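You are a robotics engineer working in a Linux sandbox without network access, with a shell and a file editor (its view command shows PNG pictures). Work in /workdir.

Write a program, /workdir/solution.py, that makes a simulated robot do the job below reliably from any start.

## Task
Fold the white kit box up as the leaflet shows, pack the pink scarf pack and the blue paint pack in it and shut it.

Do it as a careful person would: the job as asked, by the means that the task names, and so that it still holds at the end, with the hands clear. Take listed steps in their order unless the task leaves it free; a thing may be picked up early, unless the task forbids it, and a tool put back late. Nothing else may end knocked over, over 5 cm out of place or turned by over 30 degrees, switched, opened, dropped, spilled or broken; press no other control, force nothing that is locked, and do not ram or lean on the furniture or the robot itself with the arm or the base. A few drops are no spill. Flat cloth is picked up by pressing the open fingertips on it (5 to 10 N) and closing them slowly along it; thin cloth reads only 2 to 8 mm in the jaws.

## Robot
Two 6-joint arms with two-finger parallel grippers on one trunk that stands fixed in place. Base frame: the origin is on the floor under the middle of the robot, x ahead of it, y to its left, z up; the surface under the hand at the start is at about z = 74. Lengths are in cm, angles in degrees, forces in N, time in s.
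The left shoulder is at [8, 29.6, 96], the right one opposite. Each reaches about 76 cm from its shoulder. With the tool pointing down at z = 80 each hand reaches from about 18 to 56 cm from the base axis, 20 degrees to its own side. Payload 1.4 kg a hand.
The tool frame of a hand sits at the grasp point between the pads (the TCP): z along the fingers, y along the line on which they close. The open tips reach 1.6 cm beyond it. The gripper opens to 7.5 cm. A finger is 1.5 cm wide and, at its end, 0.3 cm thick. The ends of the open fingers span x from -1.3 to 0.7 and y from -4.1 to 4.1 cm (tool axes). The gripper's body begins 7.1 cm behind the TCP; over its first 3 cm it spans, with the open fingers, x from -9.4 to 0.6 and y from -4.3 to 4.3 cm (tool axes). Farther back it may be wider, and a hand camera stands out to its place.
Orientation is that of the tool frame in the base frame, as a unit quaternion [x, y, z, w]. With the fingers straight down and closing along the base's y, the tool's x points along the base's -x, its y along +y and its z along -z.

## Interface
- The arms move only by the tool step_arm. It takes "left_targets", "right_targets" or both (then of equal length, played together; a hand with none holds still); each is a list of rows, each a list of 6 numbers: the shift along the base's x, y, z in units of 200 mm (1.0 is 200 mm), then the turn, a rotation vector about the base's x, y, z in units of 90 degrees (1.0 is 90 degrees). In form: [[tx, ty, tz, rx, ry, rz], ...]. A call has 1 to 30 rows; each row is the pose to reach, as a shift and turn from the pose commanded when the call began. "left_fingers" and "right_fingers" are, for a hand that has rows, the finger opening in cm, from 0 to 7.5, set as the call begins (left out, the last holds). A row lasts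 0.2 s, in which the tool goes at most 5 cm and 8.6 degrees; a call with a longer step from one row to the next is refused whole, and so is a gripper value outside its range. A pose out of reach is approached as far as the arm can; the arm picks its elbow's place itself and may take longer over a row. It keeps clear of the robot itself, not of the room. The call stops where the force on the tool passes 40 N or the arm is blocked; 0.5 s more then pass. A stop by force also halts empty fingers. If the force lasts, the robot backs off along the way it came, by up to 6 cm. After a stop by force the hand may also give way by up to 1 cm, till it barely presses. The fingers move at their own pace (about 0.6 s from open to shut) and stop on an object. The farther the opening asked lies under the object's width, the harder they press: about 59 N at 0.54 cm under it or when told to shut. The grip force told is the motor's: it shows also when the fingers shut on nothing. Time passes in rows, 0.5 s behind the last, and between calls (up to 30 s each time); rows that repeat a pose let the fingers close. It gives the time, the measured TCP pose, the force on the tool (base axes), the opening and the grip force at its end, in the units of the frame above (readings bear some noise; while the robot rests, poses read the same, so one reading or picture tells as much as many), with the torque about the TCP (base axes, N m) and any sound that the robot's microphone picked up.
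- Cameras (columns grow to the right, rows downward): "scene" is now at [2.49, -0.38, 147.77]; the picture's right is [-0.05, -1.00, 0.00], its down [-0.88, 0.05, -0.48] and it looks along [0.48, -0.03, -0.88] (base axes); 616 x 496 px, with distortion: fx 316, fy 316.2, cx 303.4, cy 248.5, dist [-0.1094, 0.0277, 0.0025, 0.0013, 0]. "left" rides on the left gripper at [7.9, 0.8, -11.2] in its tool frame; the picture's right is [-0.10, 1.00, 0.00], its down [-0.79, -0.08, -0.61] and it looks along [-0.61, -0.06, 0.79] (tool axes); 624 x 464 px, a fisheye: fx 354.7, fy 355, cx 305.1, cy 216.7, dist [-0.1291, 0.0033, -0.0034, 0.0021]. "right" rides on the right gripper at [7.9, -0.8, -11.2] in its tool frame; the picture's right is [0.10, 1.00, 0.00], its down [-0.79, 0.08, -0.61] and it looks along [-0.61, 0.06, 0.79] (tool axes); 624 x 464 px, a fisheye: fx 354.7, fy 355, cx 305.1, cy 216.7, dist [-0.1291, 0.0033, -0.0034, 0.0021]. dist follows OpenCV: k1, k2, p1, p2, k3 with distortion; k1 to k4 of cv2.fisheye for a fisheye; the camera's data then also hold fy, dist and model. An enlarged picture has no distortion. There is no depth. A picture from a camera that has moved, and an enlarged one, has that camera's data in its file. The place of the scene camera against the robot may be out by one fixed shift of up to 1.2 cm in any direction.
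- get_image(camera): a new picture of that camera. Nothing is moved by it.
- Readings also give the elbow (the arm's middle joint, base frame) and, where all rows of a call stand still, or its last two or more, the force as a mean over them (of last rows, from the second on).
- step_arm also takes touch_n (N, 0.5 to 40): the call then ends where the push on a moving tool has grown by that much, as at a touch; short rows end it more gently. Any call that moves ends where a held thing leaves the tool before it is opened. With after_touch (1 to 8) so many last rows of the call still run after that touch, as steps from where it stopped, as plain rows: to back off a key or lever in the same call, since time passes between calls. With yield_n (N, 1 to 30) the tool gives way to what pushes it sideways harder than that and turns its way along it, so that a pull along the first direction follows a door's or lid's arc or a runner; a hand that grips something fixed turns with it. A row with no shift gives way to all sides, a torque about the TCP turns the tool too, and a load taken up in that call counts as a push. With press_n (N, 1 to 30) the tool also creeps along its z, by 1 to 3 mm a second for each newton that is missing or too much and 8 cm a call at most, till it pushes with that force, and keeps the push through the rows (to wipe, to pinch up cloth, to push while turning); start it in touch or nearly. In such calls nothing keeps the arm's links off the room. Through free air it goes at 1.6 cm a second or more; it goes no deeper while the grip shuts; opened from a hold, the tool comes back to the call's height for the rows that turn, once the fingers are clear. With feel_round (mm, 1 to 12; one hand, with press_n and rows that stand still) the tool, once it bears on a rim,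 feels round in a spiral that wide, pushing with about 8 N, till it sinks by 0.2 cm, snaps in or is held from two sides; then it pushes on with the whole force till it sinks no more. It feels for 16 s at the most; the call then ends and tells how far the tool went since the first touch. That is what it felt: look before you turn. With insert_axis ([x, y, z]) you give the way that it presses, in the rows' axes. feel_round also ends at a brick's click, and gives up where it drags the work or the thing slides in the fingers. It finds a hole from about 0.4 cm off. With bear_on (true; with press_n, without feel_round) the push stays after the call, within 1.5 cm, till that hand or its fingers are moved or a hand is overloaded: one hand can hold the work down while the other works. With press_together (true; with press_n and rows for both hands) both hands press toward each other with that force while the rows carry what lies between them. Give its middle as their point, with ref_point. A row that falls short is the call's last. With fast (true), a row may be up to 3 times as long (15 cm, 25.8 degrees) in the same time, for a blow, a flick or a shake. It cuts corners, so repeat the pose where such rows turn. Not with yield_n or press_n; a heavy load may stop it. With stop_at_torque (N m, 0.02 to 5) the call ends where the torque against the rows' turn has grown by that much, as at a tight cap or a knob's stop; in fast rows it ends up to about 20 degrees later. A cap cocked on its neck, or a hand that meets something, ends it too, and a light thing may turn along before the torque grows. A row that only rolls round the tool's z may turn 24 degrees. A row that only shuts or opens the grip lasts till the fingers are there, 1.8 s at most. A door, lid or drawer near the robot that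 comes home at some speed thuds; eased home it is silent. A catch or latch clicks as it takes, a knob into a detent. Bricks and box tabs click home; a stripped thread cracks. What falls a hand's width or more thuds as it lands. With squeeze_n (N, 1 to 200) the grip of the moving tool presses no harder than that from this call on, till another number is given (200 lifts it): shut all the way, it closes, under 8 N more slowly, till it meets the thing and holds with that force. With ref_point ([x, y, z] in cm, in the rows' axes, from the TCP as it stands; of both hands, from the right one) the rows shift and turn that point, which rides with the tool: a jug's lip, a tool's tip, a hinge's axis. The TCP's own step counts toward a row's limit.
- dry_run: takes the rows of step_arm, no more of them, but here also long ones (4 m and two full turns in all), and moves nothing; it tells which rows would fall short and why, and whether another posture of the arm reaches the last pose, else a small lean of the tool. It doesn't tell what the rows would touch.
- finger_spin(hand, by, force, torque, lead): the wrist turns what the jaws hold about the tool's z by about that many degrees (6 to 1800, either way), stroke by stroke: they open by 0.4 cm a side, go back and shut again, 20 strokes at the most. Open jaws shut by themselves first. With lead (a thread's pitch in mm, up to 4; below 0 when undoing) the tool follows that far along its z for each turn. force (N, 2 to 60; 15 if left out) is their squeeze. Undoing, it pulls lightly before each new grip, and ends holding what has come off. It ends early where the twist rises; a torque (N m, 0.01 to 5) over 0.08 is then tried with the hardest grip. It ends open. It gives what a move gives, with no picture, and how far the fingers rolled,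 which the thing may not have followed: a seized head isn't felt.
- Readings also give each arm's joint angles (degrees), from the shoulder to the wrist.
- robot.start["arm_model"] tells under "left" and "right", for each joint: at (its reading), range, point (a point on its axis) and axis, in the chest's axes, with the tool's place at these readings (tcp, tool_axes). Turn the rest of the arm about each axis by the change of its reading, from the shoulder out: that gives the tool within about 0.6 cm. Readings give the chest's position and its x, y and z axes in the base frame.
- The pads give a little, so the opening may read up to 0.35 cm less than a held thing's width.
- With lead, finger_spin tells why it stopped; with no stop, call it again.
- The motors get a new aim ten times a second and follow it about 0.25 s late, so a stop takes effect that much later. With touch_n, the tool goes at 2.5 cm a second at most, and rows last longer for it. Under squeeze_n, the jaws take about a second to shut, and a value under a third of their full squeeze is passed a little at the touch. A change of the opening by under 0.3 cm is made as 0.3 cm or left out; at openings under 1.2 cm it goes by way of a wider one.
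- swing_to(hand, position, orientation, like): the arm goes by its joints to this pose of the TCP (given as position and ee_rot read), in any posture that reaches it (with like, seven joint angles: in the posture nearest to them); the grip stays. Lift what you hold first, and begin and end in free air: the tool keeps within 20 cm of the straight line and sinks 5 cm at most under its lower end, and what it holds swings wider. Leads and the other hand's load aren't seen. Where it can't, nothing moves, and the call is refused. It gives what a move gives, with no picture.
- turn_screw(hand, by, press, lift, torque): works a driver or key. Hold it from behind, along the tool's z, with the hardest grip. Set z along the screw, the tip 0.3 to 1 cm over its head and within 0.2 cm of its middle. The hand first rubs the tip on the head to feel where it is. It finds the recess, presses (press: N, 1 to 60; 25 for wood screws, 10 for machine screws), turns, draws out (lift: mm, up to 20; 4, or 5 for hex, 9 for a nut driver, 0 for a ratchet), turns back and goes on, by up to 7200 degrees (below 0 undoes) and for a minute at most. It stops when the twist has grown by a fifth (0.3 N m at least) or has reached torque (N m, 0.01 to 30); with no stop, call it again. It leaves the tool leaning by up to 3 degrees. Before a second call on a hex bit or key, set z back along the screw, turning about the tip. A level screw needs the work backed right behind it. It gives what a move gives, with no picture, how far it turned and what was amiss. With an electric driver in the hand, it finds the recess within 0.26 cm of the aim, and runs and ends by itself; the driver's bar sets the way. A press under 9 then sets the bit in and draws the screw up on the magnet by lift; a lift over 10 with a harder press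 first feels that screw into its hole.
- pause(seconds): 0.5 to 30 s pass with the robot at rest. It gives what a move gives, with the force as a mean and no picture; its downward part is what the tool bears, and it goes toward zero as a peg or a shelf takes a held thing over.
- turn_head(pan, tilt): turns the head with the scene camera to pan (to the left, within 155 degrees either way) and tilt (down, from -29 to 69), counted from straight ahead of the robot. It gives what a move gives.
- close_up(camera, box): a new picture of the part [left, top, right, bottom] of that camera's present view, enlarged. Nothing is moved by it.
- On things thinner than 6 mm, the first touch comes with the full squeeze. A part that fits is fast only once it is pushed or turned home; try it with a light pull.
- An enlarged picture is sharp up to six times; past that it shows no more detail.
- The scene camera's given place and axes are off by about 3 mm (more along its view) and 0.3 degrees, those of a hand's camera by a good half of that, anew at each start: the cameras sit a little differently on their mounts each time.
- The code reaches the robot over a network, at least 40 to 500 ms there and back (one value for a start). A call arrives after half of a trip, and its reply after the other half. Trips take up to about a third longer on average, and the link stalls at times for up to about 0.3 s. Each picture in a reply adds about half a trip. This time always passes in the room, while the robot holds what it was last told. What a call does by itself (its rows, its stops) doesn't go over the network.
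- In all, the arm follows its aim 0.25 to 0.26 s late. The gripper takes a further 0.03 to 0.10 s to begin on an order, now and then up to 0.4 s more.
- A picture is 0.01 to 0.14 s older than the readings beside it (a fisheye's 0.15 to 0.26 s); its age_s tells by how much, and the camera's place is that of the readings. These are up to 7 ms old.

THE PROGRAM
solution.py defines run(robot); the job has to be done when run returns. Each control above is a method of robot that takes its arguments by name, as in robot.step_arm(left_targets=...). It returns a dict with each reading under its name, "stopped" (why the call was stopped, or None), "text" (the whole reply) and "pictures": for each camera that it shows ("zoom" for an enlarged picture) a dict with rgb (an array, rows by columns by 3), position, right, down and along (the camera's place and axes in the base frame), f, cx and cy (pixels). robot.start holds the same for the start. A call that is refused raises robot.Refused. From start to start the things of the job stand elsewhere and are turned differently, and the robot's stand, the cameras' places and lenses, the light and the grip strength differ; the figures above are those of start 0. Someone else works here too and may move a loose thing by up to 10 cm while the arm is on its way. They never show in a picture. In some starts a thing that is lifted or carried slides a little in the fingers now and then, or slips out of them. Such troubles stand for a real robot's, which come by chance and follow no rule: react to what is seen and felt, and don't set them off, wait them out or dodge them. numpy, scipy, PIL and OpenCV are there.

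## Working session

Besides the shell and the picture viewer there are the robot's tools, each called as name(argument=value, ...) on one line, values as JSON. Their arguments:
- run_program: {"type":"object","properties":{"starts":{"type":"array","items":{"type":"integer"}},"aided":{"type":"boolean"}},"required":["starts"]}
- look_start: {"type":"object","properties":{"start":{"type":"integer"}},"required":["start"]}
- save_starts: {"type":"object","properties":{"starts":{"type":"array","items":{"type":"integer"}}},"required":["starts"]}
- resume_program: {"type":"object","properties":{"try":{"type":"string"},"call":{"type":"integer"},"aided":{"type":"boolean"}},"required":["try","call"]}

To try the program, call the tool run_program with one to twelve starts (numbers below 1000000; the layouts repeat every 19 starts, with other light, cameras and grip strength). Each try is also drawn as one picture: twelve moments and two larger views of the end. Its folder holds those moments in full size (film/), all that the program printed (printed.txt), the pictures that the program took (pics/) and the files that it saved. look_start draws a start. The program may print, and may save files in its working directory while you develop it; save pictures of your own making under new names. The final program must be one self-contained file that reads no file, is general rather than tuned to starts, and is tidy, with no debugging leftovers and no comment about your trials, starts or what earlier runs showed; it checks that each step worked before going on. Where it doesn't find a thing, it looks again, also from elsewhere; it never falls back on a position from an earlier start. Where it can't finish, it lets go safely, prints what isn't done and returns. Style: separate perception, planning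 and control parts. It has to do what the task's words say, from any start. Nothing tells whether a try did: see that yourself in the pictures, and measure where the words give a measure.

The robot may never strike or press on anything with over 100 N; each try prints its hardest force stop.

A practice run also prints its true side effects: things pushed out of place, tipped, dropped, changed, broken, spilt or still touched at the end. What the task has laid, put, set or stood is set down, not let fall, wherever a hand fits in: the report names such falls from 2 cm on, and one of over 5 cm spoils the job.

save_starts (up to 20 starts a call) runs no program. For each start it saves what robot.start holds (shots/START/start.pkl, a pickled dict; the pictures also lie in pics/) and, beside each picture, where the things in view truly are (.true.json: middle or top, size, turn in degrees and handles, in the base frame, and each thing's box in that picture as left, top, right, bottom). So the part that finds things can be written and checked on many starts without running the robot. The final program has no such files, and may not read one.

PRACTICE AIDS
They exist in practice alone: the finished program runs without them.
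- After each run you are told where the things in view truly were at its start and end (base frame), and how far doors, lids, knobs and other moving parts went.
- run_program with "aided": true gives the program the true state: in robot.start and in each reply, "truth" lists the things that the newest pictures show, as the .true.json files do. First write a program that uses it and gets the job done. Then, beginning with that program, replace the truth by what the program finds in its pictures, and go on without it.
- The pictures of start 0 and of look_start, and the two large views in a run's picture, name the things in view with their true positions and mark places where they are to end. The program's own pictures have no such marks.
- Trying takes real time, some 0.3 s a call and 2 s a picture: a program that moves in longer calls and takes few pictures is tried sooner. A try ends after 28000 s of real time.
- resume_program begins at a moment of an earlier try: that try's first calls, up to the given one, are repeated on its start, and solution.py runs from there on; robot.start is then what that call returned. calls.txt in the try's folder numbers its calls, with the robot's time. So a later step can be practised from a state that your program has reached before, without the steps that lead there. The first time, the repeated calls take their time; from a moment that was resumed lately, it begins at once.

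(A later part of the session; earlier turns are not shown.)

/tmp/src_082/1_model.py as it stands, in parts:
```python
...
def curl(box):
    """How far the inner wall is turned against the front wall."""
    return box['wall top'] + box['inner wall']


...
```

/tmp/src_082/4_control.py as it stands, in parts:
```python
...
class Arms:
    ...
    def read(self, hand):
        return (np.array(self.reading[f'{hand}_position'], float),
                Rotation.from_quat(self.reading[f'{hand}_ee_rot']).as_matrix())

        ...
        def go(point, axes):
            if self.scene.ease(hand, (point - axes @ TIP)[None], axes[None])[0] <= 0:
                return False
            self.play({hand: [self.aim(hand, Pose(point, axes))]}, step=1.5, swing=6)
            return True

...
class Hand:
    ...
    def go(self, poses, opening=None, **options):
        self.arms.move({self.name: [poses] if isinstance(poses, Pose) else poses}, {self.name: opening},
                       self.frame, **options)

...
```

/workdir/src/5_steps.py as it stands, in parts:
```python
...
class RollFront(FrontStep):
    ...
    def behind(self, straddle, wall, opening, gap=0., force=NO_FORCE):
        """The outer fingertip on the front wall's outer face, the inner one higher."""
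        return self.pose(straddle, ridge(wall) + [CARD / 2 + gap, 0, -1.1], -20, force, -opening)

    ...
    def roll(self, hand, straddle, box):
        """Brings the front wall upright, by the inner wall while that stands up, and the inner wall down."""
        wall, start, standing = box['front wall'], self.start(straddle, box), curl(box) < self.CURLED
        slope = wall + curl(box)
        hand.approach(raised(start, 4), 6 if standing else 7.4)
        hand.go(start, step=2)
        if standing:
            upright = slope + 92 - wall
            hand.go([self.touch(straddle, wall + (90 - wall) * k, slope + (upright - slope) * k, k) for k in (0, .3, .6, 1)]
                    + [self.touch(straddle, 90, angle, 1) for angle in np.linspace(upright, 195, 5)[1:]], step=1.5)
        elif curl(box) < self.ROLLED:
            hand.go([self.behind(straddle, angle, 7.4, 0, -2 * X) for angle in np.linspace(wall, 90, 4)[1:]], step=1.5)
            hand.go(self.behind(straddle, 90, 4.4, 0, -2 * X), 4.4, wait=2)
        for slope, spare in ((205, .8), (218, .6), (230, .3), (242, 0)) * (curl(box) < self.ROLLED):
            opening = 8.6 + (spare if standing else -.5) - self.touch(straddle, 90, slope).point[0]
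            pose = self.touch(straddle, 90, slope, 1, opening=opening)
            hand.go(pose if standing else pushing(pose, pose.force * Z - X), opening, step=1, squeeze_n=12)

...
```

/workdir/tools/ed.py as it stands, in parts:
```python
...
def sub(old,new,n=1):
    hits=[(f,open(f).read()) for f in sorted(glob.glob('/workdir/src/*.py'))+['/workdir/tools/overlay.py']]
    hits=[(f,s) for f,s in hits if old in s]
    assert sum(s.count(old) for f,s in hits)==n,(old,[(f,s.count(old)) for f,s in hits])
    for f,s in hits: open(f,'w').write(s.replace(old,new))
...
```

```bash
cd /workdir && cat tools/build.py tools/lg.py tools/dev.py tools/ed.py; ls tools; cat tools/overlay.py 2>/dev/null | head -150
```

```text
#!/usr/bin/env python3
"""build.py final | dev [key=value ...] [resume=TRY:CALL] [extra=file]"""
import sys,glob,pickle,base64,py_compile
text=''.join(open(f).read() for f in sorted(glob.glob('/workdir/src/[0-9]_*.py')))
if sys.argv[1]=='dev':
    cfg={}
    for a in sys.argv[2:]:
        k,v=a.split('=',1);cfg[k]=int(v) if v.isdigit() else v
    if 'resume' in cfg:
        t,n=cfg.pop('resume').split(':');S=pickle.load(open(f'/workdir/runs/{t}/states.pkl','rb'))
        assert int(n) in S,list(S);cfg['state']=base64.b64encode(pickle.dumps(S[int(n)])).decode()
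    extra=open(cfg.pop('extra')).read() if 'extra' in cfg else ''
    text+=f'\nCONFIG = {cfg!r}\n'+open('/workdir/tools/overlay.py').read()+extra
open('/workdir/solution.py','w').write(text);py_compile.compile('/workdir/solution.py',doraise=True)
#!/usr/bin/env python3
"""lg.py RUN [from] [to]: compact step log;  lg.py RUN t N: trace of the step that starts at call N"""
import sys,re,glob
run=glob.glob(f'/workdir/runs/{sys.argv[1]}*')
for r in sorted(run):
    L=open(r+'/log.txt').read().splitlines()
    if len(sys.argv)>2 and sys.argv[2]=='t':
        i=next(k for k,l in enumerate(L) if re.match(rf'\[{sys.argv[3]}\] \d+s >',l))
        for l in L[i:]:
            print(re.sub(r' +',' ',l)[:150])
            if re.match(r'\[\d+\] \d+s +=',l): break
        continue
    a,b=(int(sys.argv[2]) if len(sys.argv)>2 else 0),(int(sys.argv[3]) if len(sys.argv)>3 else 99999);n=0;out='';print('==',r[14:]);last=None;reach=0
    for l in L:
        m=re.match(r'\[(\d+)\] \d+s (>|   =:|prepared:) (.*)',l)
        if l.startswith('      '): continue
        if m: n=int(m[1])
        if not a<=n<=b: continue
        if m and m[2]=='>':
            t=m[3]
            for x,y in (('fold the ',''),(' the ',' '),('flip=','f'),('pitch=','p'),('lead=','l'),('right ','R '),('left ','L '),("'flip': ",'f'),("'pitch': ",'p'),("'v': ",'v')): t=t.replace(x,y)
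            out+=f'\n{n} '+re.sub(r' at=\(.*?\)','',t).strip();reach=0
        elif m:
            p=re.match(r'at \((.*?)\)(?: err \((.*?)\))?(.*)',m[3]);P=[float(v) for v in p[1].split()];E=[float(v) for v in (p[2] or '0 0 0').split()]
            moved=last is None or max(abs(P[0]-last[0]),abs(P[1]-last[1]),.3*abs(P[2]-last[2]))>.9
            if moved: last=P
            out+=' =>'+(' @(%.0f %.0f %.0f)'%tuple(P) if moved else '')+(f' ERR({p[2]})' if max(abs(E[0]),abs(E[1]),.4*abs(E[2]))>.8 else '')
            for k,e,t in re.findall(r'(\w+)=(-?\d+)(?:/(-?\d+))?',p[3]):
                if t and abs(int(e))<5 and abs(int(t))<5: continue
                out+=f' {k}={e}' if not t else f' {k}={t}' if abs(int(e)-int(t))<3 else f' {k}={e}/{t}'
        elif 'out of reach' in l and '!!' in l:
            reach+=1
            if reach==1: out+=' !reach['+l.split('(')[-1][-35:]+']'
        elif 'STOP' in l: out+=' !STOP'+l.split(']')[0].strip()+']'+l.split('):')[-1][:32]
        elif 'heard' in l: out+=' '+l.split('!!')[1][:40]
        elif 'PRINT' in l: out+=' !!'+l.split('PRINT')[1].split(':',1)[-1].replace('; looking again','')[:70]
        elif 'cal ' in l or 'leaflet (' in l or 'pack (' in l: pass
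        else: out+='\n'+l[:160]
    print(out.strip())
import glob,json,pickle,time,sys,os
from PIL import Image
for f in sorted(glob.glob('/workdir/src/[0-9]_*.py')): exec(compile(open(f).read(),f,'exec'))
np.set_printoptions(precision=2,suppress=True,linewidth=200)
def load(png):
    p=json.load(open(png[:-4]+'.json'));p['rgb']=np.array(Image.open(png).convert('RGB'));return p
def truth_of(k):
    T={}
    for f in glob.glob(f'/workdir/shots/{k}/pics/*.true.json'):
        t=json.load(open(f));t=t if isinstance(t,list) else t['things']
        T.update({x['name']:x for x in t})
    return T
def draw(view,box,scale=1):
    im=cv2.resize(view.picture['rgb'],None,fx=scale,fy=scale,interpolation=cv2.INTER_CUBIC);e=Edges(view,box)
    for p,a,x in zip(e.pixels,e.agreement(),e.expected() if len(e.points) else []):
        if x or abs(a)>.3: cv2.circle(im,tuple(int(v) for v in (p+.5)*scale),1,(0,200,0) if a>.3 else (255,0,0),-1)
    return im
def poly(im,view,P,col=(255,255,0),scale=1): cv2.polylines(im,[np.int32((view.project(P)+.5)*scale)],True,col,1)
def sheet(ims,cols,out='/tmp/m.png',scale=1):
    h=max(i.shape[0] for i in ims);w=max(i.shape[1] for i in ims);S=np.zeros((h*-(-len(ims)//cols),w*cols,3),np.uint8)
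    for k,i in enumerate(ims): S[k//cols*h:k//cols*h+i.shape[0],k%cols*w:k%cols*w+i.shape[1]]=i
    Image.fromarray(cv2.resize(S,None,fx=scale,fy=scale,interpolation=cv2.INTER_AREA)).save(out)
def short(n): return ''.join(w[0] for w in n.split()).upper()
def looks_of(run):
    run='/workdir/runs/'+run;L=pickle.load(open(run+'/looks.pkl','rb'))
    if not os.path.exists(run+'/hash.pkl'):
        pickle.dump({int(np.array(Image.open(f).convert('RGB')).sum()):f for f in glob.glob(run+'/pics/*zoom.png')},open(run+'/hash.pkl','wb'))
    H=pickle.load(open(run+'/hash.pkl','rb'))
    for l in L: l['png']=H.get(l['hashes'][-1]);l['run']=run[14:]
    return [l for l in L if l['png']]
def view_of(l):
    v=View(load(l['png']),l['arms'],l['white']);v.shift(l['correction'],v.position);return v
def true_box(l): return Box(*l['after'][:3],{n:l['true'][n]['now'] if n in l['true'] else l['after'][3][n] for n in NAMES[1:]})
def scene_of(run,n):
    d=pickle.load(open(f'/workdir/runs/{run}/states.pkl','rb'))[n];s=Scene()
    s.box=Box(*d['box']);s.table=d['table'];s.leaflet=d['leaflet'] and Leaflet(*d['leaflet']);s.locked=d['locked']
    s.packs={n:Pack(n,*v) for n,v in d['packs'].items()};s.packed={n:Pack(n,*v) for n,v in d['packed'].items()}
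    for h in SIGN: vars(s.errors[h]).update(d['errors'][h])
    return s
import glob
def sub(old,new,n=1):
    hits=[(f,open(f).read()) for f in sorted(glob.glob('/workdir/src/*.py'))+['/workdir/tools/overlay.py']]
    hits=[(f,s) for f,s in hits if old in s]
    assert sum(s.count(old) for f,s in hits)==n,(old,[(f,s.count(old)) for f,s in hits])
    for f,s in hits: open(f,'w').write(s.replace(old,new))
def between(a,b,new):
    hits=[(f,open(f).read()) for f in sorted(glob.glob('/workdir/src/*.py'))+['/workdir/tools/overlay.py']]
    hits=[(f,s) for f,s in hits if a in s];assert len(hits)==1 and hits[0][1].count(a)==1,a
    f,s=hits[0];i=s.index(a);j=s.index(b,i+len(a)) if b else len(s);open(f,'w').write(s[:i]+new+s[j:])
arms1.py
arms2.py
body0.py
body1.py
build.py
cal0.py
cal1.py
col0.py
dev.py
ed.py
evl.py
fit0.py
geo.py
kin.py
lg.py
map0.py
mk.sh
mont.py
overlay.py
packs0.py
parked.py
top.py
tr.sh


# ---- development overlay
import pickle, time, traceback, base64
np.set_printoptions(precision=2, suppress=True, linewidth=200)
LOG = []
def log(*a):
    LOG.append(' '.join(str(x) for x in a))
    open('log.txt', 'a').write(LOG[-1] + '\n')
TRUE = {}
def tname(n): return n.replace('white kit box ', '').replace('lid flap', 'flap').replace('lid wing', 'wing')
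def short(n): return ''.join(w[0] for w in n.split()).upper()
def fmt(x, n=1): return '(' + ' '.join(f'{v:.{n}f}' for v in x) + ')'
def note(reply):
    for t in reply.get('truth') or []:
        TRUE[tname(t['name'])] = dict(t, call=DEV['n'])
DEV = dict(n=0, t=time.time(), old={}, job=None, trace=False)
_call = Arms.call
def call(self, control, **k):
    r = _call(self, control, **k); DEV['n'] += 1; note(r)
    if r.get('stopped'): log(f"   [{DEV['n']}] STOP", r['stopped'][:70])
    for l in r['text'].splitlines():
        if l.startswith('heard') or 'out of reach' in l: log(f"   [{DEV['n']}] !!", l[:100])
    if control in ('step_arm', 'swing_to') and DEV['trace'] and self.scene.box:
        for h in SIGN:
            if h + '_targets' in k and len(k[h + '_targets']) < 20 or k.get('hand') == h:
                b = self.scene.box; p = self.pose(h); q = self.joints(h); qc = inverse(h, *DEV['cmd'][h]) if 'cmd' in DEV else q
                w = self.opening(h); t = [b.local(p.point + s * w / 2 * p.axes[:, 1]) for s in (-1, 1)]
                A = {n: v['now'] for n, v in sorted(TRUE.items()) if 'now' in v}
                ch = {n: v for n, v in A.items() if abs(v - DEV['old'].get(n, 0)) > 1.5}; DEV['old'].update(ch)
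                tb = TRUE.get('white kit box')
                log(f"      [{DEV['n']}] {h[0]}", fmt(t[0]) + fmt(t[1]) if w > .6 else fmt((t[0] + t[1]) / 2) + f'w{w:.2f}',
                    'F', fmt(np.array(r[h + '_contact_force']) @ b.axes, 0),
                    'box ' + fmt(b.local(np.array(tb['centre']))) + f" {wrap(tb['yaw'] - 90 - b.yaw):.0f}" if tb else '',
                    ' '.join(f'{short(n)}={v:.0f}' for n, v in ch.items()))
    return r
Arms.call = call
def report(job, tag):
    b = job.scene.box; tb = TRUE.get('white kit box'); s = f"[{DEV['n']}] {time.time() - DEV['t']:.0f}s {tag}: at {fmt([b.x, b.y, b.yaw])}"
    if tb: s += f" err {fmt([b.x - tb['centre'][0], b.y - tb['centre'][1], wrap(b.yaw + 90 - tb['yaw'])])}"
    for n in NAMES[1:]:
        t = TRUE.get(n, {}).get('now'); key = 'rep' + n; old = DEV.get(key, (0, 0))
        if abs(b[n] - old[0]) > 2.5 or t is not None and (abs(t - old[1]) > 2.5 or abs(t - b[n]) > 6 and TRUE[n]['call'] > DEV['n'] - 2):
            s += f" {short(n)}={b[n]:.0f}" + (f"/{t:.0f}" if t is not None else ''); DEV[key] = (b[n], t or 0)
    log(s)
def dump(job):
    s = job.scene; P = lambda p: (p.x, p.y, p.yaw)
    return dict(n=DEV['n'], box=(*P(s.box), s.box.angles), table=s.table, leaflet=s.leaflet and P(s.leaflet), locked=s.locked,
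                packs={n: (*P(p), p.floor) for n, p in s.packs.items()}, packed={n: (*P(p), p.floor) for n, p in s.packed.items()},
                errors={h: vars(e) for h, e in s.errors.items()}, correction=job.eyes.correction, white=job.eyes.white,
                heard=job.arms.heard, tries=dict(job.tries), true=dict(TRUE))
def restore(job, d):
    s = job.scene; s.box = Box(*d['box']); s.table = d['table']; s.leaflet = d['leaflet'] and Leaflet(*d['leaflet']); s.locked = d['locked']
    s.packs = {n: Pack(n, *v) for n, v in d['packs'].items()}; s.packed = {n: Pack(n, *v) for n, v in d['packed'].items()}
    for h in SIGN: vars(s.errors[h]).update(d['errors'][h])
    job.eyes.correction, job.eyes.white, job.arms.heard = d['correction'], d['white'], d['heard']
    job.arms.parked = dict.fromkeys(SIGN, True); DEV['n'] = d['n']; TRUE.update(d['true'])
STATES = {}
def save(job):
    STATES[DEV['n']] = pickle.loads(pickle.dumps(dump(job))); pickle.dump(STATES, open('states.pkl', 'wb'))
_attempt = Job.attempt
def attempt(self, step, way):
    save(self)
    if CONFIG.get('stop') and CONFIG['stop'] in str(step) or sum(self.tries.values()) > CONFIG.get('steps', 999): raise Trouble('dev stop')
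    s = getattr(way, 'straddle', None)
    info = {k: v for k, v in vars(way).items() if k in ('flip', 'pitch', 'lead', 'v', 'grasp')}
    if s: info = dict(flip=s.flip, pitch=s.pitch, at=fmt(s.origin[:2]))
    if hasattr(way, 'path'): info = dict(to=fmt(way.path[-1]), grip=fmt(way.poses[0].point), w=way.opening)
    h = (way.helpers or [None])[0]
    log(f"[{DEV['n']}] {time.time() - DEV['t']:.0f}s > {step} {way.hand} e{way.ease:.0f} c{way.cost:.0f}", ' '.join(f'{k}={v}' for k, v in info.items()),
        (f"| {vars(h.fork)}" if hasattr(h, 'fork') else f"| hold {fmt(h.poses[0].point[:2], 0)}") + f' e{h.ease:.0f} c{h.cost:.0f}' + ''.join(f' press {fmt(g.poses[0].point[:2])} z{fmt(g.poses[0].axes[:, 2])} x{fmt(g.poses[0].axes[:, 0])} e{g.ease:.0f} c{g.cost:.0f}' for g in way.helpers[1:]) if h else '')
    DEV['trace'] = True
    try: _attempt(self, step, way)
    finally: DEV['trace'] = False
    report(self, '   =')
    if CONFIG.get('cheat'):
        s = self.scene
        s.box = s.box.folded({n: TRUE[n]['now'] for n in NAMES[1:] if n in TRUE and not (s.locked and n in LOCKED)})
Job.attempt = attempt
LOOKS = []
_look = Eyes.look
def look(self, box, doubts=()):
    zoom, views = self.zoom, []
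    self.zoom = lambda *a, **k: views.append(zoom(*a, **k)) or views[-1]
    try: _look(self, box, doubts)
    finally:
        del self.zoom
        b = self.scene.box
        LOOKS.append(dict(n=DEV['n'], hashes=[int(v.picture['rgb'].sum()) for v in views], before=(box.x, box.y, box.yaw, box.angles), doubts=doubts,
                          after=(b.x, b.y, b.yaw, b.angles), true=dict(TRUE), arms=views[-1].arms, correction=self.correction,
                          white=self.white['scene'], locked=self.scene.locked))
        pickle.dump(LOOKS, open('looks.pkl', 'wb'))
Eyes.look = look
_prepare = Job.prepare
def prepare(self):
    DEV['job'] = self
    if CONFIG.get('state'):
        restore(self, pickle.loads(base64.b64decode(CONFIG['state']))); self.eyes.whole()
        if CONFIG.get('look'): self.eyes.look(self.scene.box)
    else: _prepare(self)
    report(self, 'prepared'); s = self.scene
    for n, p in [('leaflet', s.leaflet)] + list(s.packs.items()):
        t = next((v for k, v in TRUE.items() if n in k), None)
        log('  ', n, p and fmt([p.x, p.y, p.yaw]), t and (t.get('centre'), t.get('yaw')))
Job.prepare = prepare
_fit_arm = fit_arm
def fit_arm(hand, sightings):
    e, m = _fit_arm(hand, sightings)
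    if len(sightings) > 7: log('   cal', hand, len(sightings), 'misfit', fmt(m), 'off', fmt(e.offset), 'shift', fmt(e.shift, 2))
    return e, m
def print(*a): log('   PRINT', *a)
_run = run
def run(robot):
    import builtins
    note(robot.start)
    try: _run(robot)
    except Exception: log(traceback.format_exc()[-1200:])
    if DEV['job'] and DEV['job'].scene.box: save(DEV['job'])
    builtins.print('\n'.join(l[:200] for l in LOG if not l.startswith('      '))[-CONFIG.get('tail', 600):])
```

```bash
cd /workdir && cat > /tmp/e.py <<'EOF'
exec(open('tools/ed.py').read())
sub("""        elif curl(box) < self.ROLLED:
            hand.go([self.behind(straddle, angle, 7.4, 0, -2 * X) for angle in np.linspace(wall, 90, 4)[1:]], step=1.5)
            hand.go(self.behind(straddle, 90, 4.4, 0, -2 * X), 4.4, wait=2)
        for slope, spare in ((205, .8), (218, .6), (230, .3), (242, 0)) * (curl(box) < self.ROLLED):
""","""        elif curl(box) < self.ROLLED:
            hand.go([self.behind(straddle, angle, 7.4, 0, -2 * X) for angle in np.linspace(wall, 90, 4)[1:]], step=1.5)
            hand.go(self.behind(straddle, 90, 4.4, 0, -2 * X), 4.4, wait=2)
        else:
            return
        for slope, spare in ((205, .8), (218, .6), (230, .3), (242, 0)):
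""")
EOF
python3 /tmp/e.py && python3 tools/build.py dev resume=083_start1:349 tail=10 && python3 tools/lg.py 083
```

```text
== 083_start0
=> @(36 -6 29)
71 lift R side R e17 c0 f1 p0 =>
83 lift R side R e17 c0 f1 p0 => RS=24
95 R side up R e23 c0 f1 p0 => RS=80
110 crease R side R e13 c0 f1 p0 => RS=86 RFE=-9 RBE=-9
129 lift L side R e15 c0 f-1 p0 => LS=5
141 lift L side R e14 c0 f-1 p0 => LS=8
153 lift L side R e13 c0 f-1 p0 => LS=24/30
165 L side up R e14 c0 f-1 p0 => LS=79
179 crease L side R e14 c0 f-1 p0 !STOP[190] the held thing left the tool; t => @(35 -6 30)
201 crease L side R e14 c0 f-1 p0 => LS=85
220 R front ear in L e27 c0 f1 p0 l0 | hold (-16 -6) e12 c5 => RFE=62
236 crease R front ear L e27 c0 f1 p0 l0 | hold (-16 -6) e12 c5 => RFE=88
252 L front ear in R e9 c12 f1 p0 l40 | hold (-16 -6) e15 c15 !reach[row 4: the arm would meet the robot] !! out of reach =>
262 L front ear in R e9 c18 f1 p0 l40 | hold (-16 -6) e15 c15 !reach[row 3: the arm would meet the robot] !! out of reach =>
272 L back ear in R e10 c4 f-1 p0 l0 | hold (12 0) e30 c2 => LBE=61
288 crease L back ear R e24 c6 f1 p0 l20 | hold (16 0) e30 c2 => LBE=88
305 slide box L e30 c0 to=(40.0 -2.0 53.5) grip=(0.0 8.8 2.9) w=3.5 => @(40 -2 53)
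315 L front ear in L e25 c22 f-1 p30 l40 | hold (-21 -6) e27 c2 => LFE=62
333 crease L front ear L e18 c7 f-1 p15 l0 | hold (-21 -6) e27 c2 => LFE=88
349 R back ear in L e17 c12 f1 p0 l40 | hold (-16 -6) e14 c11 => RBE=62
366 crease R back ear L e27 c0 f1 p0 l0 | hold (-21 -6) e18 c4 => RBE=89
382 slide box L e28 c0 to=(44.0 -2.0 46.3) grip=(0.0 8.8 2.9) w=3.5 => @(44 -2 46)
392 raise front wall L e15 c20 f1 p25 | hold (-4 -2) e30 c7 !! the edge slips off the finger =>
437 slide box R e29 c3 to=(32.0 -2.0 67.1) grip=(0.0 -8.8 2.9) w=3.5 => @(33 -2 66)
447 raise front wall L e20 c12 f1 p15 | hold (-2 -2) e30 c6 !! the edge slips off the finger =>
492 raise front wall L e20 c18 f1 p15 | hold (-2 -2) e30 c6 !! the edge slips off the finger =>
537 slide box R e27 c0 to=(32.0 2.0 61.3) grip=(0.0 -8.8 2.9) w=3.5 => @(32 2 61)
547 raise front wall L e19 c16 f1 p20 | hold (-4 -2) e30 c8 !! the edge slips off the finger =>
592 raise front wall L e16 c18 f1 p15 | hold (-4 -2) e30 c11 !! the edge slips off the finger =>
637 slide box R e30 c2 to=(44.0 -2.0 45.6) grip=(-4.0 -8.8 2.9) w=3.5 => @(44 -2 46)
647 raise front wall L e16 c20 f1 p25 | hold (-4 -2) e30 c7 !! the edge slips off the finger =>
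693 raise front wall L e13 c22 f1 p20 | hold (-2 -2) e30 c8 !! the edge slips off the finger !reach[row 3: the arm can't take that pose] =>
739 slide box R e29 c3 to=(32.0 -2.0 66.9) grip=(0.0 -8.8 2.9) w=3.5 => @(32 -2 66)
749 raise front wall L e20 c8 f1 p10 | hold (-2 2) e22 c8 !! the edge slips off the finger =>
794 raise front wall L e20 c10 f1 p5 | hold (-2 2) e22 c8 !! the edge slips off the finger => !! could not raise the front wall. Not done: raise the front wall, roll
== 083_start1
=> @(34 -2 62)
69 lift L side R e17 c0 f-1 p0 => LS=6
81 lift L side R e17 c0 f-1 p0 => LS=11
93 lift L side R e17 c0 f-1 p0 => LS=29
105 L side up R e23 c0 f-1 p0 => LS=78
119 crease L side R e13 c0 f-1 p0 => LS=87 LFE=-10 LBE=-10
138 slide box R e24 c0 to=(34.0 -8.0 50.4) grip=(0.0 -8.7 2.9) w=3.5 => @(34 -8 51)
148 lift R side R e18 c0 f1 p0 => RS=8/11
161 lift R side R e18 c0 f1 p0 => RS=28
174 R side up R e23 c0 f1 p0 => RS=81
189 crease R side R e13 c0 f1 p0 => RS=87 RFE=-10 RBE=-10
208 R front ear in L e24 c0 f1 p0 l0 | hold (-16 -6) e24 c3 => RFE=61
224 crease R front ear L e27 c0 f1 p0 l0 | hold (-16 -6) e24 c3 => RFE=89
240 L front ear in L e19 c22 f-1 p30 l40 | hold (-16 -6) e24 c3 => LFE=61
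257 crease L front ear R e21 c4 f-1 p0 l0 | hold (-1 2) e30 c10 => @(35 -8 52) LFE=88
273 L back ear in R e14 c4 f-1 p0 l0 | hold (12 -6) e30 c2 => LBE=61
289 crease L back ear R e19 c12 f1 p0 l40 | hold (12 6) e30 c2 => LS=84 LBE=86
307 slide box R e30 c0 to=(36.0 4.0 67.9) grip=(0.0 8.8 2.9) w=3.5 => @(36 4 67)
317 R back ear in L e13 c12 f1 p0 l40 | hold (-26 -6) e13 c2 => RBE=61
333 crease R back ear L e30 c0 f1 p0 l0 | hold (-26 -6) e13 c2 => RBE=89
349 raise front wall L e13 c0 f1 p0 | hold (-2 -2) e30 c8 !! the edge slips off the finger =>
394 raise front wall L e12 c6 f1 p0 | hold (-2 -2) e30 c8 !! the edge slips off the finger =>
439 raise front wall L e12 c12 f1 p15 | hold (-2 -2) e30 c8 !! the edge slips off the finger =>
484 raise front wall L e12 c18 f1 p15 | hold (-2 -2) e30 c8 !! the edge slips off the finger =>
529 slide box R e23 c0 to=(34.0 0.0 62.2) grip=(0.0 8.8 2.9) w=3.5 => @(34 0 63)
539 raise front wall L e20 c0 f1 p0 | hold (-2 -2) e29 c8 !! the edge slips off the finger =>
584 raise front wall L e20 c6 f1 p0 | hold (-2 -2) e29 c8 !! the edge slips off the finger =>
629 raise front wall L e20 c12 f1 p15 | hold (-2 -2) e28 c8 !! the edge slips off the finger =>
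674 raise front wall L e20 c18 f1 p15 | hold (-2 -2) e29 c8 !! the edge slips off the finger =>
719 slide box R e27 c0 to=(32.0 -2.0 57.5) grip=(0.0 8.8 2.9) w=3.5 => @(32 -2 58)
729 raise front wall L e20 c0 f1 p0 | hold (-4 -2) e28 c10 !! the edge slips off the finger => !! could not raise the front wall. Not done: raise the front wall, roll
== 083_start2
!! the left arm could not be calibrated. Not done: lift the right side,
== 083_start3
=> @(37 -15 28)
69 lift R side R e17 c3 f1 p0 => RS=6
82 lift R side R e16 c3 f1 p0 => RS=27
95 R side up R e13 c0 f1 p0 !STOP[102] the held thing left the tool; t => RS=81
112 crease R side R e14 c0 f1 p0 => RS=87 RFE=-10 RBE=-10
131 lift L side R e11 c0 f-1 p0 => LS=9
143 lift L side R e15 c3 f-1 p0 => LS=25/29
155 L side up R e17 c0 f-1 p0 => LS=79
169 crease L side R e14 c0 f-1 p0 => LS=86 LFE=-9 LBE=-9
188 R front ear in L e23 c3 f1 p15 l0 | hold (-16 -6) e17 c5 => RFE=61
204 crease R front ear L e28 c3 f1 p15 l0 | hold (-16 -6) e17 c5 => RFE=89
220 L back ear in R e26 c4 f-1 p0 l0 | hold (12 6) e30 c2 => LBE=61
236 crease L back ear R e14 c6 f1 p0 l20 | hold (12 6) e30 c2 => LBE=87
254 slide box L e25 c0 to=(38.0 -18.0 20.3) grip=(0.0 8.7 2.9) w=3.5 => @(38 -18 20)
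264 R back ear in R e21 c4 f-1 p0 l0 | hold (16 6) e30 c7 => RBE=61
280 crease R back ear L e17 c3 f1 p15 l0 | hold (-16 -6) e12 c9 => RBE=88
296 slide box R e30 c0 to=(32.0 -14.0 56.1) grip=(0.0 8.7 2.9) w=3.5 => @(32 -14 55)
306 L front ear in L e21 c22 f-1 p30 l40 | hold (-16 -6) e28 c5 => LFE=61
323 crease L front ear R e30 c4 f-1 p0 l0 | hold (-16 -6) e10 c21 !STOP[328] the arm was blocked; the comman !! stopped in row 14 (left hand): the arm was blocked; the commanded pos !! the hands could not be drawn back. Not done: crease the left front ea
```

resume_program(try="083_start1", call=349, aided=true)

```text
start 1: the program ran to its end; ended at 1856 s after 765 calls; force stops 0; side effects: none; picture: runs/088_start1/film.png
truly, at the start (base frame, cm): white kit box middle [34.0, -1.7, 74.1], turned 152.0 degrees; pink scarf pack middle [58.5, 13.2, 75.0], turned 55.0 degrees; white kit box inside top [34.0, -1.9, 74.3], turned 152.0 degrees; blue paint pack middle [66.4, -2.8, 74.9], turned -13.0 degrees; white kit box back wall middle [29.0, -11.2, 74.1], turned to -0.0 degrees (shut 90.0, open 0.0); white kit box left back ear middle [38.9, -16.4, 74.1], turned to 0.0 degrees (shut 90.0, open 0.0); white kit box lid middle [24.1, -20.1, 74.1], turned to 0.0 degrees (shut 90.0, open 0.0); white kit box left lid wing middle [32.9, -25.2, 74.1], turned to 0.0 degrees (shut 90.0, open 0.0); white kit box right back ear middle [19.1, -5.8, 74.1], turned to 0.0 degrees (shut 90.0, open 0.0); white kit box left side middle [43.9, -7.0, 74.1], turned to 0.0 degrees (shut 90.0, open 0.0); white kit box right lid wing middle [15.0, -15.6, 74.1], turned to 0.0 degrees (shut 90.0, open 0.0); kit box leaflet middle [51.0, -28.3, 87.3], turned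 -131.0 degrees; white kit box right side middle [24.2, 3.6, 74.1], turned to 0.0 degrees (shut 90.0, open 0.0); white kit box lid flap middle [19.5, -28.7, 74.1], turned to 0.0 degrees (shut 90.0, open 0.0); white kit box front wall middle [39.1, 7.7, 74.1], turned to -0.0 degrees (shut 90.0, open 0.0); white kit box left front ear middle [49.0, 2.5, 74.1], turned to -0.0 degrees (shut 90.0, open 0.0)
truly, at the end (base frame, cm): white kit box middle [30.5, -1.5, 74.2], turned 152.0 degrees; pink scarf pack middle [58.5, 13.2, 75.0], turned 55.0 degrees; white kit box inside top [30.4, -1.6, 74.3], turned 152.0 degrees; blue paint pack middle [66.4, -2.8, 74.9], turned -13.0 degrees; white kit box left lid wing middle [29.6, -25.0, 74.2], turned to 0.1 degrees (shut 90.0, open 0.0); white kit box lid flap middle [16.2, -28.6, 74.2], turned to 0.0 degrees (shut 90.0, open 0.0); kit box leaflet middle [51.0, -28.3, 87.3], turned -131.0 degrees; white kit box lid middle [20.7, -20.0, 74.1], turned to 0.0 degrees (shut 90.0, open 0.0); white kit box left back ear middle [32.0, -11.4, 76.8], turned to 85.1 degrees (shut 90.0, open 0.0); white kit box inner wall middle [37.5, 11.8, 77.4], turned to 36.2 degrees (shut 90.0, open 0.0); white kit box back wall middle [25.5, -11.0, 74.2], turned to -0.0 degrees (shut 90.0, open 0.0); white kit box right lid wing middle [11.6, -15.5, 74.2], turned to 0.2 degrees (shut 90.0, open 0.0); white kit box right front ear middle [29.0, 8.3, 76.9], turned to 86.9 degrees (shut 90.0, open 0.0); white kit box wall top middle [36.8, 10.5, 75.1], turned to 15.7 degrees (shut 90.0, open 0.0); white kit box right back ear middle [21.5, -5.7, 76.9], turned to 87.4 degrees (shut 90.0, open 0.0); white kit box front wall middle [35.5, 8.0, 74.5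], turned to 8.8 degrees (shut 90.0, open 0.0)
truly, parts that move: white kit box back wall turns from 90 (shut) to 0 (open) degrees: -0 at the start, -0.6 to 0.1 on the way, -0 at the end; white kit box left back ear turns from 90 (shut) to 0 (open) degrees: 0 at the start, 0 to 86.2 on the way, 85.1 at the end; white kit box lid turns from 90 (shut) to 0 (open) degrees: 0 at the start, -0.1 to 0.4 on the way, 0 at the end; white kit box left lid wing turns from 90 (shut) to 0 (open) degrees: 0 at the start, 0 to 0.3 on the way, 0.1 at the end; white kit box right back ear turns from 90 (shut) to 0 (open) degrees: 0 at the start, 0 to 88.6 on the way, 87.4 at the end; white kit box left side turns from 90 (shut) to 0 (open) degrees: 0 at the start, 0 to 92 on the way, 87.2 at the end; white kit box right lid wing turns from 90 (shut) to 0 (open) degrees: 0 at the start, 0 to 0.7 on the way, 0.2 at the end; white kit box right side turns from 90 (shut) to 0 (open) degrees: 0 at the start, 0 to 87.4 on the way, 85.7 at the end
ck, lift t
```

```bash
cd /workdir && python3 tools/lg.py 088
```

```text
== 088_start1
=> @(36 4 67) RS=87 RFE=88 RBE=89 LS=83 LFE=88 LBE=86
350 raise front wall L e13 c0 f1 p0 | hold (-4 -2) e30 c14 !STOP[362] the held thing left the tool; t !STOP[398] the held thing left the tool; t !STOP[418] the held thing left the tool; t !! the edge slips off the finger => @(36 5 66) FW=9 WT=50/19 IW=11/41 LS=87
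442 roll front wall over L e25 c0 f1 p0 | hold (-4 -2) e30 c13 !! the left fingers read 0.00 cm => WT=51/18 IW=11/41 RFE=74
467 roll front wall over L e25 c6 f1 p0 | hold (-4 -2) e30 c13 !! the left fingers read 0.00 cm => WT=51/18 IW=11/41
492 roll front wall over L e30 c12 f1 p15 | hold (-4 2) e30 c9 !! the left fingers read 0.17 cm => WT=51/18 IW=11/41 RFE=84
516 roll front wall over L e30 c18 f1 p15 | hold (-4 2) e30 c9 !! the left fingers read 0.12 cm => WT=51/18 IW=11/41 RFE=88
540 slide box R e26 c2 to=(34.0 2.0 66.1) grip=(-4.0 8.9 2.9) w=3.5 => @(34 2 66) WT=50/18 IW=11/41
550 raise front wall L e17 c0 f1 p0 | hold (-4 -2) e30 c13 !! the edge slips off the finger => WT=51/18 IW=11/41
619 raise front wall L e17 c6 f1 p0 | hold (-4 -2) e30 c13 !! the edge slips off the finger => WT=51/18 IW=11/41
688 raise front wall L e17 c12 f1 p15 | hold (-2 -2) e24 c14 !! the edge slips off the finger => WT=49/16 IW=6/37
755 raise front wall L e17 c18 f1 p15 | hold (-4 -2) e21 c15 !! the edge slips off the finger => WT=47/16 IW=7/37
822 slide box R e26 c0 to=(32.0 0.0 60.3) grip=(0.0 8.8 2.9) w=3.5 => @(32 -0 60) WT=47/16 IW=8/37
832 raise front wall L e19 c0 f1 p0 | hold (-4 -2) e23 c10 !! the edge slips off the finger => WT=47/16 IW=7/36
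901 raise front wall L e19 c6 f1 p0 | hold (-4 -2) e24 c11 !! the edge slips off the finger => @(32 -1 62) FW=4/8 WT=47/15 IW=7/36 LFE=85
970 raise front wall L e19 c12 f1 p15 | hold (-4 -2) e26 c17 !! the edge slips off the finger => FW=9 WT=46/16 IW=7/36
1037 raise front wall L e19 c18 f1 p15 | hold (-4 -2) e27 c17 !! the edge slips off the finger => WT=47/16 IW=7/36
1104 slide box R e22 c0 to=(30.0 -2.0 62.3) grip=(0.0 -8.7 2.9) w=3.5 => @(30 -2 62) WT=47/16 IW=7/36 !! could not raise the front wall. Not done: raise the front wall, roll
```

```bash
cd /workdir && python3 tools/lg.py 088 t 350 | head -90; echo; python3 tools/lg.py 087 t 350 | head -50
```

```text
[350] 1s > raise the front wall left e13 c0 flip=1 pitch=0 at=(13.3 1.8) | hold (-4 -2) e30 c14
 [352] r (-3.9 -2.1 8.4)w0.00 F (-3 2 1) box (0.7 -0.0 0.2) -0 LBE=86 LFE=88 LS=83 RBE=89 RFE=88 RS=87
 [354] r (-3.7 -2.1 0.5)w0.00 F (1 -0 1) box (0.7 -0.0 0.1) -0 
 [355] r (-4.1 -1.8 0.1)w0.00 F (-1 -0 12) box (0.7 -0.0 0.1) -0 
 [356] l (12.0 2.0 7.3)(19.4 2.0 7.2) F (0 6 0) box (0.7 -0.0 0.1) -0 
 [357] l (11.9 1.9 1.5)(19.3 1.9 1.5) F (1 0 2) box (0.7 -0.0 0.1) -0 
 [358] l (11.9 1.8 0.4)(19.3 1.8 0.3) F (-0 -1 2) box (0.7 -0.0 0.1) -0 
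 [359] l (11.8 1.9 -0.0)(19.2 1.9 -0.3) F (0 -0 17) box (0.7 -0.0 0.1) -0 
 [360] l (12.0 1.9 -0.0)(18.5 1.9 -0.3) F (1 2 17) box (0.7 -0.0 0.1) -0 
 [361] l (12.9 1.6 0.0)(17.1 1.9 3.0) F (5 -1 13) box (0.7 -0.0 0.1) -0 IW=14 LFE=109 LS=87 WT=27
 [362] STOP stopped in row 1 (left hand): the held thing left the tool; the comman
 [362] l (12.8 2.0 1.0)(14.5 2.1 2.2) F (3 7 2) box (0.6 -0.1 0.1) -0 IW=0 LFE=93 WT=8
 [363] l (13.3 2.0 1.4)(13.9 2.1 1.8) F (2 5 2) box (0.6 -0.1 0.1) -0 LFE=88
 [364] r (-3.6 -2.2 0.6)w0.00 F (1 -1 -1) box (0.6 -0.1 0.1) -0 
 [365] r (-4.1 -1.8 0.1)w0.00 F (0 -1 12) box (0.6 0.0 0.1) -0 
 [366] l (13.6 1.8 0.9)w0.00 F (1 1 2) box (0.6 0.0 0.1) -0 
 [367] l (12.1 1.6 1.0)(18.1 1.6 5.4) F (-0 -0 1) box (0.6 0.0 0.1) -0 LFE=113 LS=91
 [368] l (10.9 1.9 6.7)(18.4 1.9 6.7) F (-1 -4 -2) box (0.6 0.0 0.1) -0 LFE=88 LS=87
 [369] l (16.2 1.7 5.8)(20.5 1.7 3.7) F (3 -6 -1) box (0.6 0.0 0.1) -0 
 [370] l (17.0 1.6 2.5)(19.9 1.6 1.1) F (2 -5 -0) box (0.6 0.0 0.1) -0 
 [371] l (17.1 1.7 1.6)(19.7 1.7 0.3) F (-1 2 2) box (0.6 0.0 0.1) -0 
 [372] l (17.1 1.7 1.2)(19.7 1.7 -0.1) F (1 -1 4) box (0.6 0.0 0.1) -0 
 [373] l (14.2 1.9 1.5)(16.8 2.0 0.0) F (3 -3 -1) box (0.6 0.0 0.1) -0 FW=4 IW=3 WT=12
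 [374] l (11.9 2.2 7.7)(14.4 2.3 6.2) F (1 -1 -2) box (0.6 0.0 0.1) 1 FW=32 IW=7 WT=19
 [375] l (16.3 1.7 8.1)(18.9 1.7 6.7) F (-0 -0 -0) box (0.6 0.0 0.1) 1 FW=10 IW=2 WT=9
 [376] l (12.1 1.8 6.8)(19.4 1.9 6.8) F (0 -3 0) box (0.6 0.0 0.1) 1 
 [377] l (12.1 1.6 1.4)(19.5 1.7 1.4) F (1 -5 0) box (0.6 0.0 0.1) 1 
 [378] l (12.0 1.7 0.5)(19.4 1.7 0.4) F (0 0 1) box (0.6 0.0 0.1) 1 FW=5
 [379] l (12.0 1.7 -0.1)(19.4 1.8 -0.3) F (-0 4 17) box (0.6 0.0 0.1) 1 FW=-0
 [380] l (12.2 1.7 -0.0)(18.3 1.8 -0.3) F (-0 2 16) box (0.6 0.0 0.1) 1 
 [381] l (12.9 1.6 0.2)(16.9 1.7 3.0) F (4 -2 15) box (0.6 0.0 0.1) 1 IW=17 LFE=106 LS=89 WT=34
 [382] l (13.6 1.7 1.1)(16.7 1.7 3.5) F (1 -6 4) box (0.6 0.0 0.1) 1 IW=19 LFE=88 WT=37
 [383] l (12.8 1.7 1.0)(18.7 1.8 5.5) F (0 1 2) box (0.6 0.0 0.1) 1 FW=5 IW=4 LFE=111 LS=92 WT=14
 [384] l (11.2 1.9 6.6)(18.7 1.9 6.7) F (-2 -6 -2) box (0.6 0.0 0.1) 1 LFE=88 LS=87
 [385] l (16.1 1.8 6.1)(20.8 1.8 3.7) F (1 -4 -1) box (0.6 0.0 0.1) 1 
 [386] l (16.7 1.7 2.8)(20.1 1.7 1.1) F (2 -3 1) box (0.6 0.0 0.1) 1 
 [387] l (17.0 1.7 1.6)(19.7 1.7 0.3) F (0 1 1) box (0.6 0.0 0.1) 1 FW=2 WT=12
 [388] l (17.1 1.7 1.2)(19.7 1.7 -0.1) F (-0 1 5) box (0.6 0.0 0.1) 1 FW=1
 [389] l (13.6 2.2 1.6)(16.1 2.3 0.0) F (1 -0 0) box (0.6 0.0 0.1) 1 FW=7
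 [390] l (11.9 2.2 7.9)(14.5 2.2 6.3) F (1 -3 -3) box (0.6 0.0 0.1) 1 FW=29 IW=9 WT=23
 [391] l (16.4 1.8 8.1)(19.0 1.8 6.8) F (-1 5 2) box (0.6 0.0 0.1) 1 FW=8 IW=5 WT=15
 [392] l (12.0 1.9 6.9)(19.4 1.9 6.9) F (0 -3 -2) box (0.6 0.0 0.1) 1 
 [393] l (12.0 1.7 1.4)(19.4 1.7 1.4) F (1 -4 -1) box (0.6 0.0 0.1) 1 
 [394] l (12.1 1.6 0.5)(19.5 1.6 0.5) F (-0 1 2) box (0.6 0.0 0.1) 1 FW=5
 [395] l (12.0 1.6 -0.1)(19.4 1.6 -0.3) F (1 1 15) box (0.6 0.0 0.1) 1 FW=-0
 [396] l (12.7 1.6 -0.0)(18.0 1.7 -0.2) F (-2 3 15) box (0.6 0.0 0.1) 1 
 [397] l (13.0 1.6 -0.1)(18.1 1.6 -0.0) F (1 -1 16) box (0.6 0.0 0.1) 1 IW=7 WT=16
 [398] STOP stopped in row 1 (left hand): the held thing left the tool; the comman
 [398] l (14.4 1.6 1.1)(17.4 1.6 1.1) F (1 6 4) box (0.5 -0.0 0.2) 1 IW=14 WT=23
 [399] l (14.7 1.6 1.5)(17.2 1.6 1.5) F (0 -0 5) box (0.5 -0.0 0.2) -0 IW=16 WT=26
 [400] r (-3.6 -2.2 0.6)w0.00 F (-1 -0 -2) box (0.5 -0.0 0.2) -0 
 [401] r (-4.1 -1.8 0.0)w0.00 F (-1 0 12) box (0.5 -0.0 0.1) -0 
 [402] l (14.6 1.6 1.5)(16.9 1.6 1.5) F (1 -2 11) box (0.5 -0.0 0.1) -0 
 [403] l (12.6 1.6 1.2)(20.0 1.6 1.3) F (-1 3 2) box (0.5 -0.0 0.1) -0 FW=7 IW=5 WT=15
 [404] l (11.9 1.9 6.8)(19.3 1.9 6.8) F (1 -3 -1) box (0.5 -0.0 0.1) -0 
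 [405] l (16.4 1.8 5.8)(20.4 1.8 3.8) F (2 -7 -1) box (0.5 -0.0 0.1) -0 
 [406] l (16.9 1.7 2.6)(19.7 1.7 1.2) F (-1 2 1) box (0.5 -0.0 0.1) -0 
 [407] l (17.0 1.8 1.7)(19.6 1.8 0.4) F (-1 1 1) box (0.5 -0.0 0.1) -0 FW=2 WT=12
 [408] l (17.1 1.7 1.2)(19.7 1.7 -0.1) F (-0 -1 5) box (0.5 -0.0 0.1) -0 FW=1 IW=3
 [409] l (13.7 2.1 1.7)(16.1 2.2 0.1) F (0 0 1) box (0.5 -0.0 0.1) -0 FW=7
 [410] l (12.0 2.2 7.8)(14.5 2.2 6.3) F (2 -3 -2) box (0.4 0.1 0.1) 1 FW=29 IW=9 WT=23
 [411] l (16.4 1.8 7.9)(19.0 1.8 6.6) F (-4 7 1) box (0.4 0.1 0.1) 1 FW=8 IW=5 WT=15
 [412] l (12.2 1.8 6.9)(19.5 1.9 6.8) F (1 -5 -0) box (0.4 0.1 0.1) 1 
 [413] l (12.1 1.7 1.4)(19.5 1.7 1.4) F (1 -1 2) box (0.4 0.1 0.1) 1 
 [414] l (12.2 1.6 0.3)(19.5 1.6 0.3) F (-0 1 2) box (0.4 0.1 0.1) 1 FW=3
 [415] l (12.1 1.7 -0.0)(19.4 1.7 -0.3) F (1 1 16) box (0.4 0.1 0.1) 1 FW=-0
 [416] l (12.4 1.7 -0.0)(18.0 1.7 -0.3) F (1 -1 16) box (0.4 0.1 0.1) -0 
 [417] l (12.7 1.6 0.1)(16.6 1.7 2.8) F (5 5 18) box (0.4 0.1 0.1) -0 IW=22 LFE=116 WT=39
 [418] STOP stopped in row 2 (left hand): the held thing left the tool; the comman
 [418] l (13.9 1.7 2.3)(16.0 1.6 4.0) F (1 0 2) box (0.8 0.1 0.2) -0 FW=3 IW=36 LFE=88 WT=37
 [419] l (14.2 1.7 2.8)(15.8 1.6 4.1) F (2 2 2) box (1.2 0.2 0.2) -0 IW=42 WT=40
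 [420] r (-3.6 -2.3 0.6)w0.00 F (-0 1 -0) box (1.5 0.2 0.2) -1 FW=2 IW=50
 [421] r (-4.1 -1.8 0.1)w0.00 F (-0 -0 11) box (1.9 0.3 0.1) -1 IW=64
 [422] l (13.7 1.5 2.2)w0.29 F (-1 1 6) box (1.9 0.3 0.1) -1 FW=-0 IW=88 WT=36
 [423] l (12.6 2.2 0.6)(18.5 2.1 5.0) F (-0 -2 0) box (1.9 0.3 0.1) -1 FW=6 IW=43 LFE=85 LS=91 WT=20
 [424] l (11.4 1.9 6.7)(18.7 1.9 6.7) F (0 -7 -1) box (1.9 0.3 0.1) -1 LS=87
 [425] l (16.1 1.8 5.8)(20.3 1.8 3.7) F (-3 8 1) box (1.9 0.3 0.1) -1 
 [426] l (17.7 1.5 3.9)(20.5 1.5 2.5) F (1 6 6) box (1.9 0.3 0.1) -1 FW=-0 IW=40 WT=12
 [427] l (18.9 1.5 2.6)(21.8 1.5 1.3) F (5 1 6) box (1.9 0.3 0.1) -1 IW=24 WT=7
 [428] l (17.7 1.6 1.1)(20.4 1.6 -0.1) F (1 -1 5) box (1.9 0.3 0.1) -1 IW=14 WT=5
 [429] l (13.2 2.4 1.8)(15.6 2.5 0.2) F (-1 0 1) box (1.9 0.3 0.1) -1 FW=5 IW=30 WT=14
 [430] l (11.9 2.2 8.0)(14.3 2.2 6.4) F (2 -2 -0) box (1.9 0.3 0.1) -1 FW=19 IW=51 WT=23
 [431] l (16.4 1.7 8.1)(19.0 1.7 6.8) F (-0 0 1) box (1.9 0.3 0.1) -1 FW=9 IW=41 WT=19
 PRINT raise the front wall: the edge slips off the finger; looking again
 [432] l (16.4 1.7 8.1)(18.9 1.7 6.8) F (-0 -1 -0) box (1.9 0.3 0.1) -1 
 [433] l (15.3 1.7 8.7)(20.1 1.7 6.3) F (0 -0 -0) box (1.9 0.3 0.1) -1 
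 [434] l (15.0 1.7 8.9)(20.4 1.8 8.8) F (2 -5 -1) box (1.9 0.3 0.1) -1 
 [435] l (15.0 1.8 13.4)(20.4 1.9 13.4) F (-1 0 -2) box (1.9 0.3 0.1) -1 
 [436] l (26.3 19.1 22.4)(31.3 21.2 22.4) F (2 -4 3) box (1.9 0.3 0.1) -1 
 [437] r (-3.8 -2.1 0.5)w0.00 F (-3 1 -1) box (1.9 0.3 0.1) -1 

[350] 1s > raise the front wall left e13 c0 flip=1 pitch=0 at=(13.3 1.8) | hold (-4 -2) e30 c14
 [352] r (-3.8 -2.1 8.5)w0.00 F (0 1 2) box (0.7 -0.0 0.2) -0 LBE=86 LFE=88 LS=83 RBE=89 RFE=88 RS=87
 [354] r (-3.7 -2.2 0.5)w0.00 F (-2 1 3) box (0.7 -0.0 0.1) -0 
 [355] r (-4.0 -1.9 0.1)w0.00 F (1 -1 12) box (0.7 -0.0 0.1) -0 
 [356] l (12.0 2.1 7.2)(19.3 2.1 7.2) F (0 3 -0) box (0.7 -0.0 0.1) -0 
 [357] l (12.0 1.9 1.5)(19.3 1.9 1.4) F (1 0 2) box (0.7 -0.0 0.1) -0 
 [358] l (11.9 1.8 0.3)(19.3 1.8 0.3) F (-1 -0 2) box (0.7 -0.0 0.1) -0 
 [359] l (11.8 1.9 -0.0)(19.2 1.8 -0.3) F (0 0 17) box (0.7 -0.0 0.1) -0 
 [360] l (12.0 1.8 -0.0)(18.5 1.9 -0.3) F (1 0 17) box (0.7 -0.0 0.1) -0 
 [361] l (12.1 2.7 0.5)(16.2 2.9 3.2) F (5 8 17) box (0.7 -0.0 0.1) -0 LFE=91 LS=92 RFE=90
 [362] l (12.1 2.2 0.9)(15.0 2.2 2.9) F (-1 -0 3) box (0.7 -0.1 0.1) -0 LFE=90 LS=89
 [363] l (11.9 2.1 1.0)(17.9 2.0 5.4) F (-1 0 2) box (0.7 -0.1 0.1) -0 LFE=93 RFE=93
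 [364] l (10.8 2.1 6.8)(18.2 2.1 6.8) F (-0 -2 -1) box (0.7 -0.1 0.1) -0 LFE=88 LS=87 RFE=89
 [365] l (15.9 1.9 6.1)(20.6 1.9 3.7) F (1 -2 -1) box (0.7 -0.1 0.1) -0 
 [366] l (16.6 1.9 2.6)(19.5 1.9 1.2) F (3 -7 -2) box (0.7 -0.1 0.1) -0 
 [367] l (16.8 1.9 1.7)(19.4 1.9 0.3) F (-3 5 1) box (0.7 -0.1 0.1) -0 
 [368] l (16.9 1.8 1.2)(19.5 1.8 -0.1) F (1 -2 3) box (0.7 -0.1 0.1) -0 
 [369] l (15.6 2.0 1.4)(18.2 2.0 0.0) F (6 2 2) box (0.7 -0.1 0.1) -0 
 [370] l (13.0 2.1 7.7)(15.6 2.1 6.3) F (4 -0 -1) box (0.6 -0.1 0.1) -0 FW=29 IW=10 WT=13
 [371] l (4.5 1.8 6.8)(7.5 1.8 6.7) F (4 1 5) box (0.6 -0.1 0.1) -0 FW=90 IW=4 LFE=90 WT=7
 [372] l (4.7 1.9 6.3)(7.7 1.9 6.2) F (3 0 3) box (0.6 -0.1 0.1) -0 WT=5
 [373] l (4.7 1.8 5.8)(7.7 1.8 5.7) F (3 -1 4) box (0.6 -0.1 0.1) -0 IW=2
 [374] l (4.7 1.8 5.7)(7.7 1.8 5.7) F (4 -0 5) box (0.6 -0.1 0.1) -0 
 [375] l (4.7 1.8 5.7)(7.7 1.8 5.7) F (4 -1 6) box (0.6 -0.1 0.1) -0 
 [376] l (4.8 1.9 5.1)(7.8 1.9 5.0) F (4 -0 3) box (0.6 -0.1 0.1) -0 WT=3
 [377] l (7.5 2.0 5.2)w0.23 F (2 1 -0) box (0.5 -0.0 0.1) 1 IW=-2 RFE=92 WT=0
 [378] l (12.6 2.0 2.0)w0.23 F (-1 1 7) box (0.5 -0.1 0.1) 1 FW=24 IW=5 LFE=88 RFE=89 WT=75
 [380] l (11.3 2.0 3.8)w0.23 F (-1 -6 0) box (0.5 -0.1 0.1) 1 FW=46 IW=2 WT=56
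 [381] l (9.3 1.9 3.5)(13.6 1.9 4.6) F (1 -0 -1) box (0.5 -0.1 0.1) 1 WT=42
 [382] l (7.9 2.0 9.1)(12.2 2.0 10.2) F (2 6 -0) box (0.5 -0.1 0.1) 1 
 [383] l (26.5 19.3 22.5)(30.7 21.1 22.5) F (0 -1 -1) box (0.5 -0.1 0.1) 1 
 [384] r (-4.0 -2.0 8.1)w0.00 F (-1 -1 -2) box (0.5 -0.1 0.1) 1 
 [386] r (-41.4 -9.1 22.4)w0.00 F (1 2 -2) box (0.5 -0.1 0.1) 1 
[387] 29s =: at (35.9 3.5 67.6) err (-0.3 -0.7 -0.4) FW=45/46 WT=43/42 IW=3/1 LS=89/87
```

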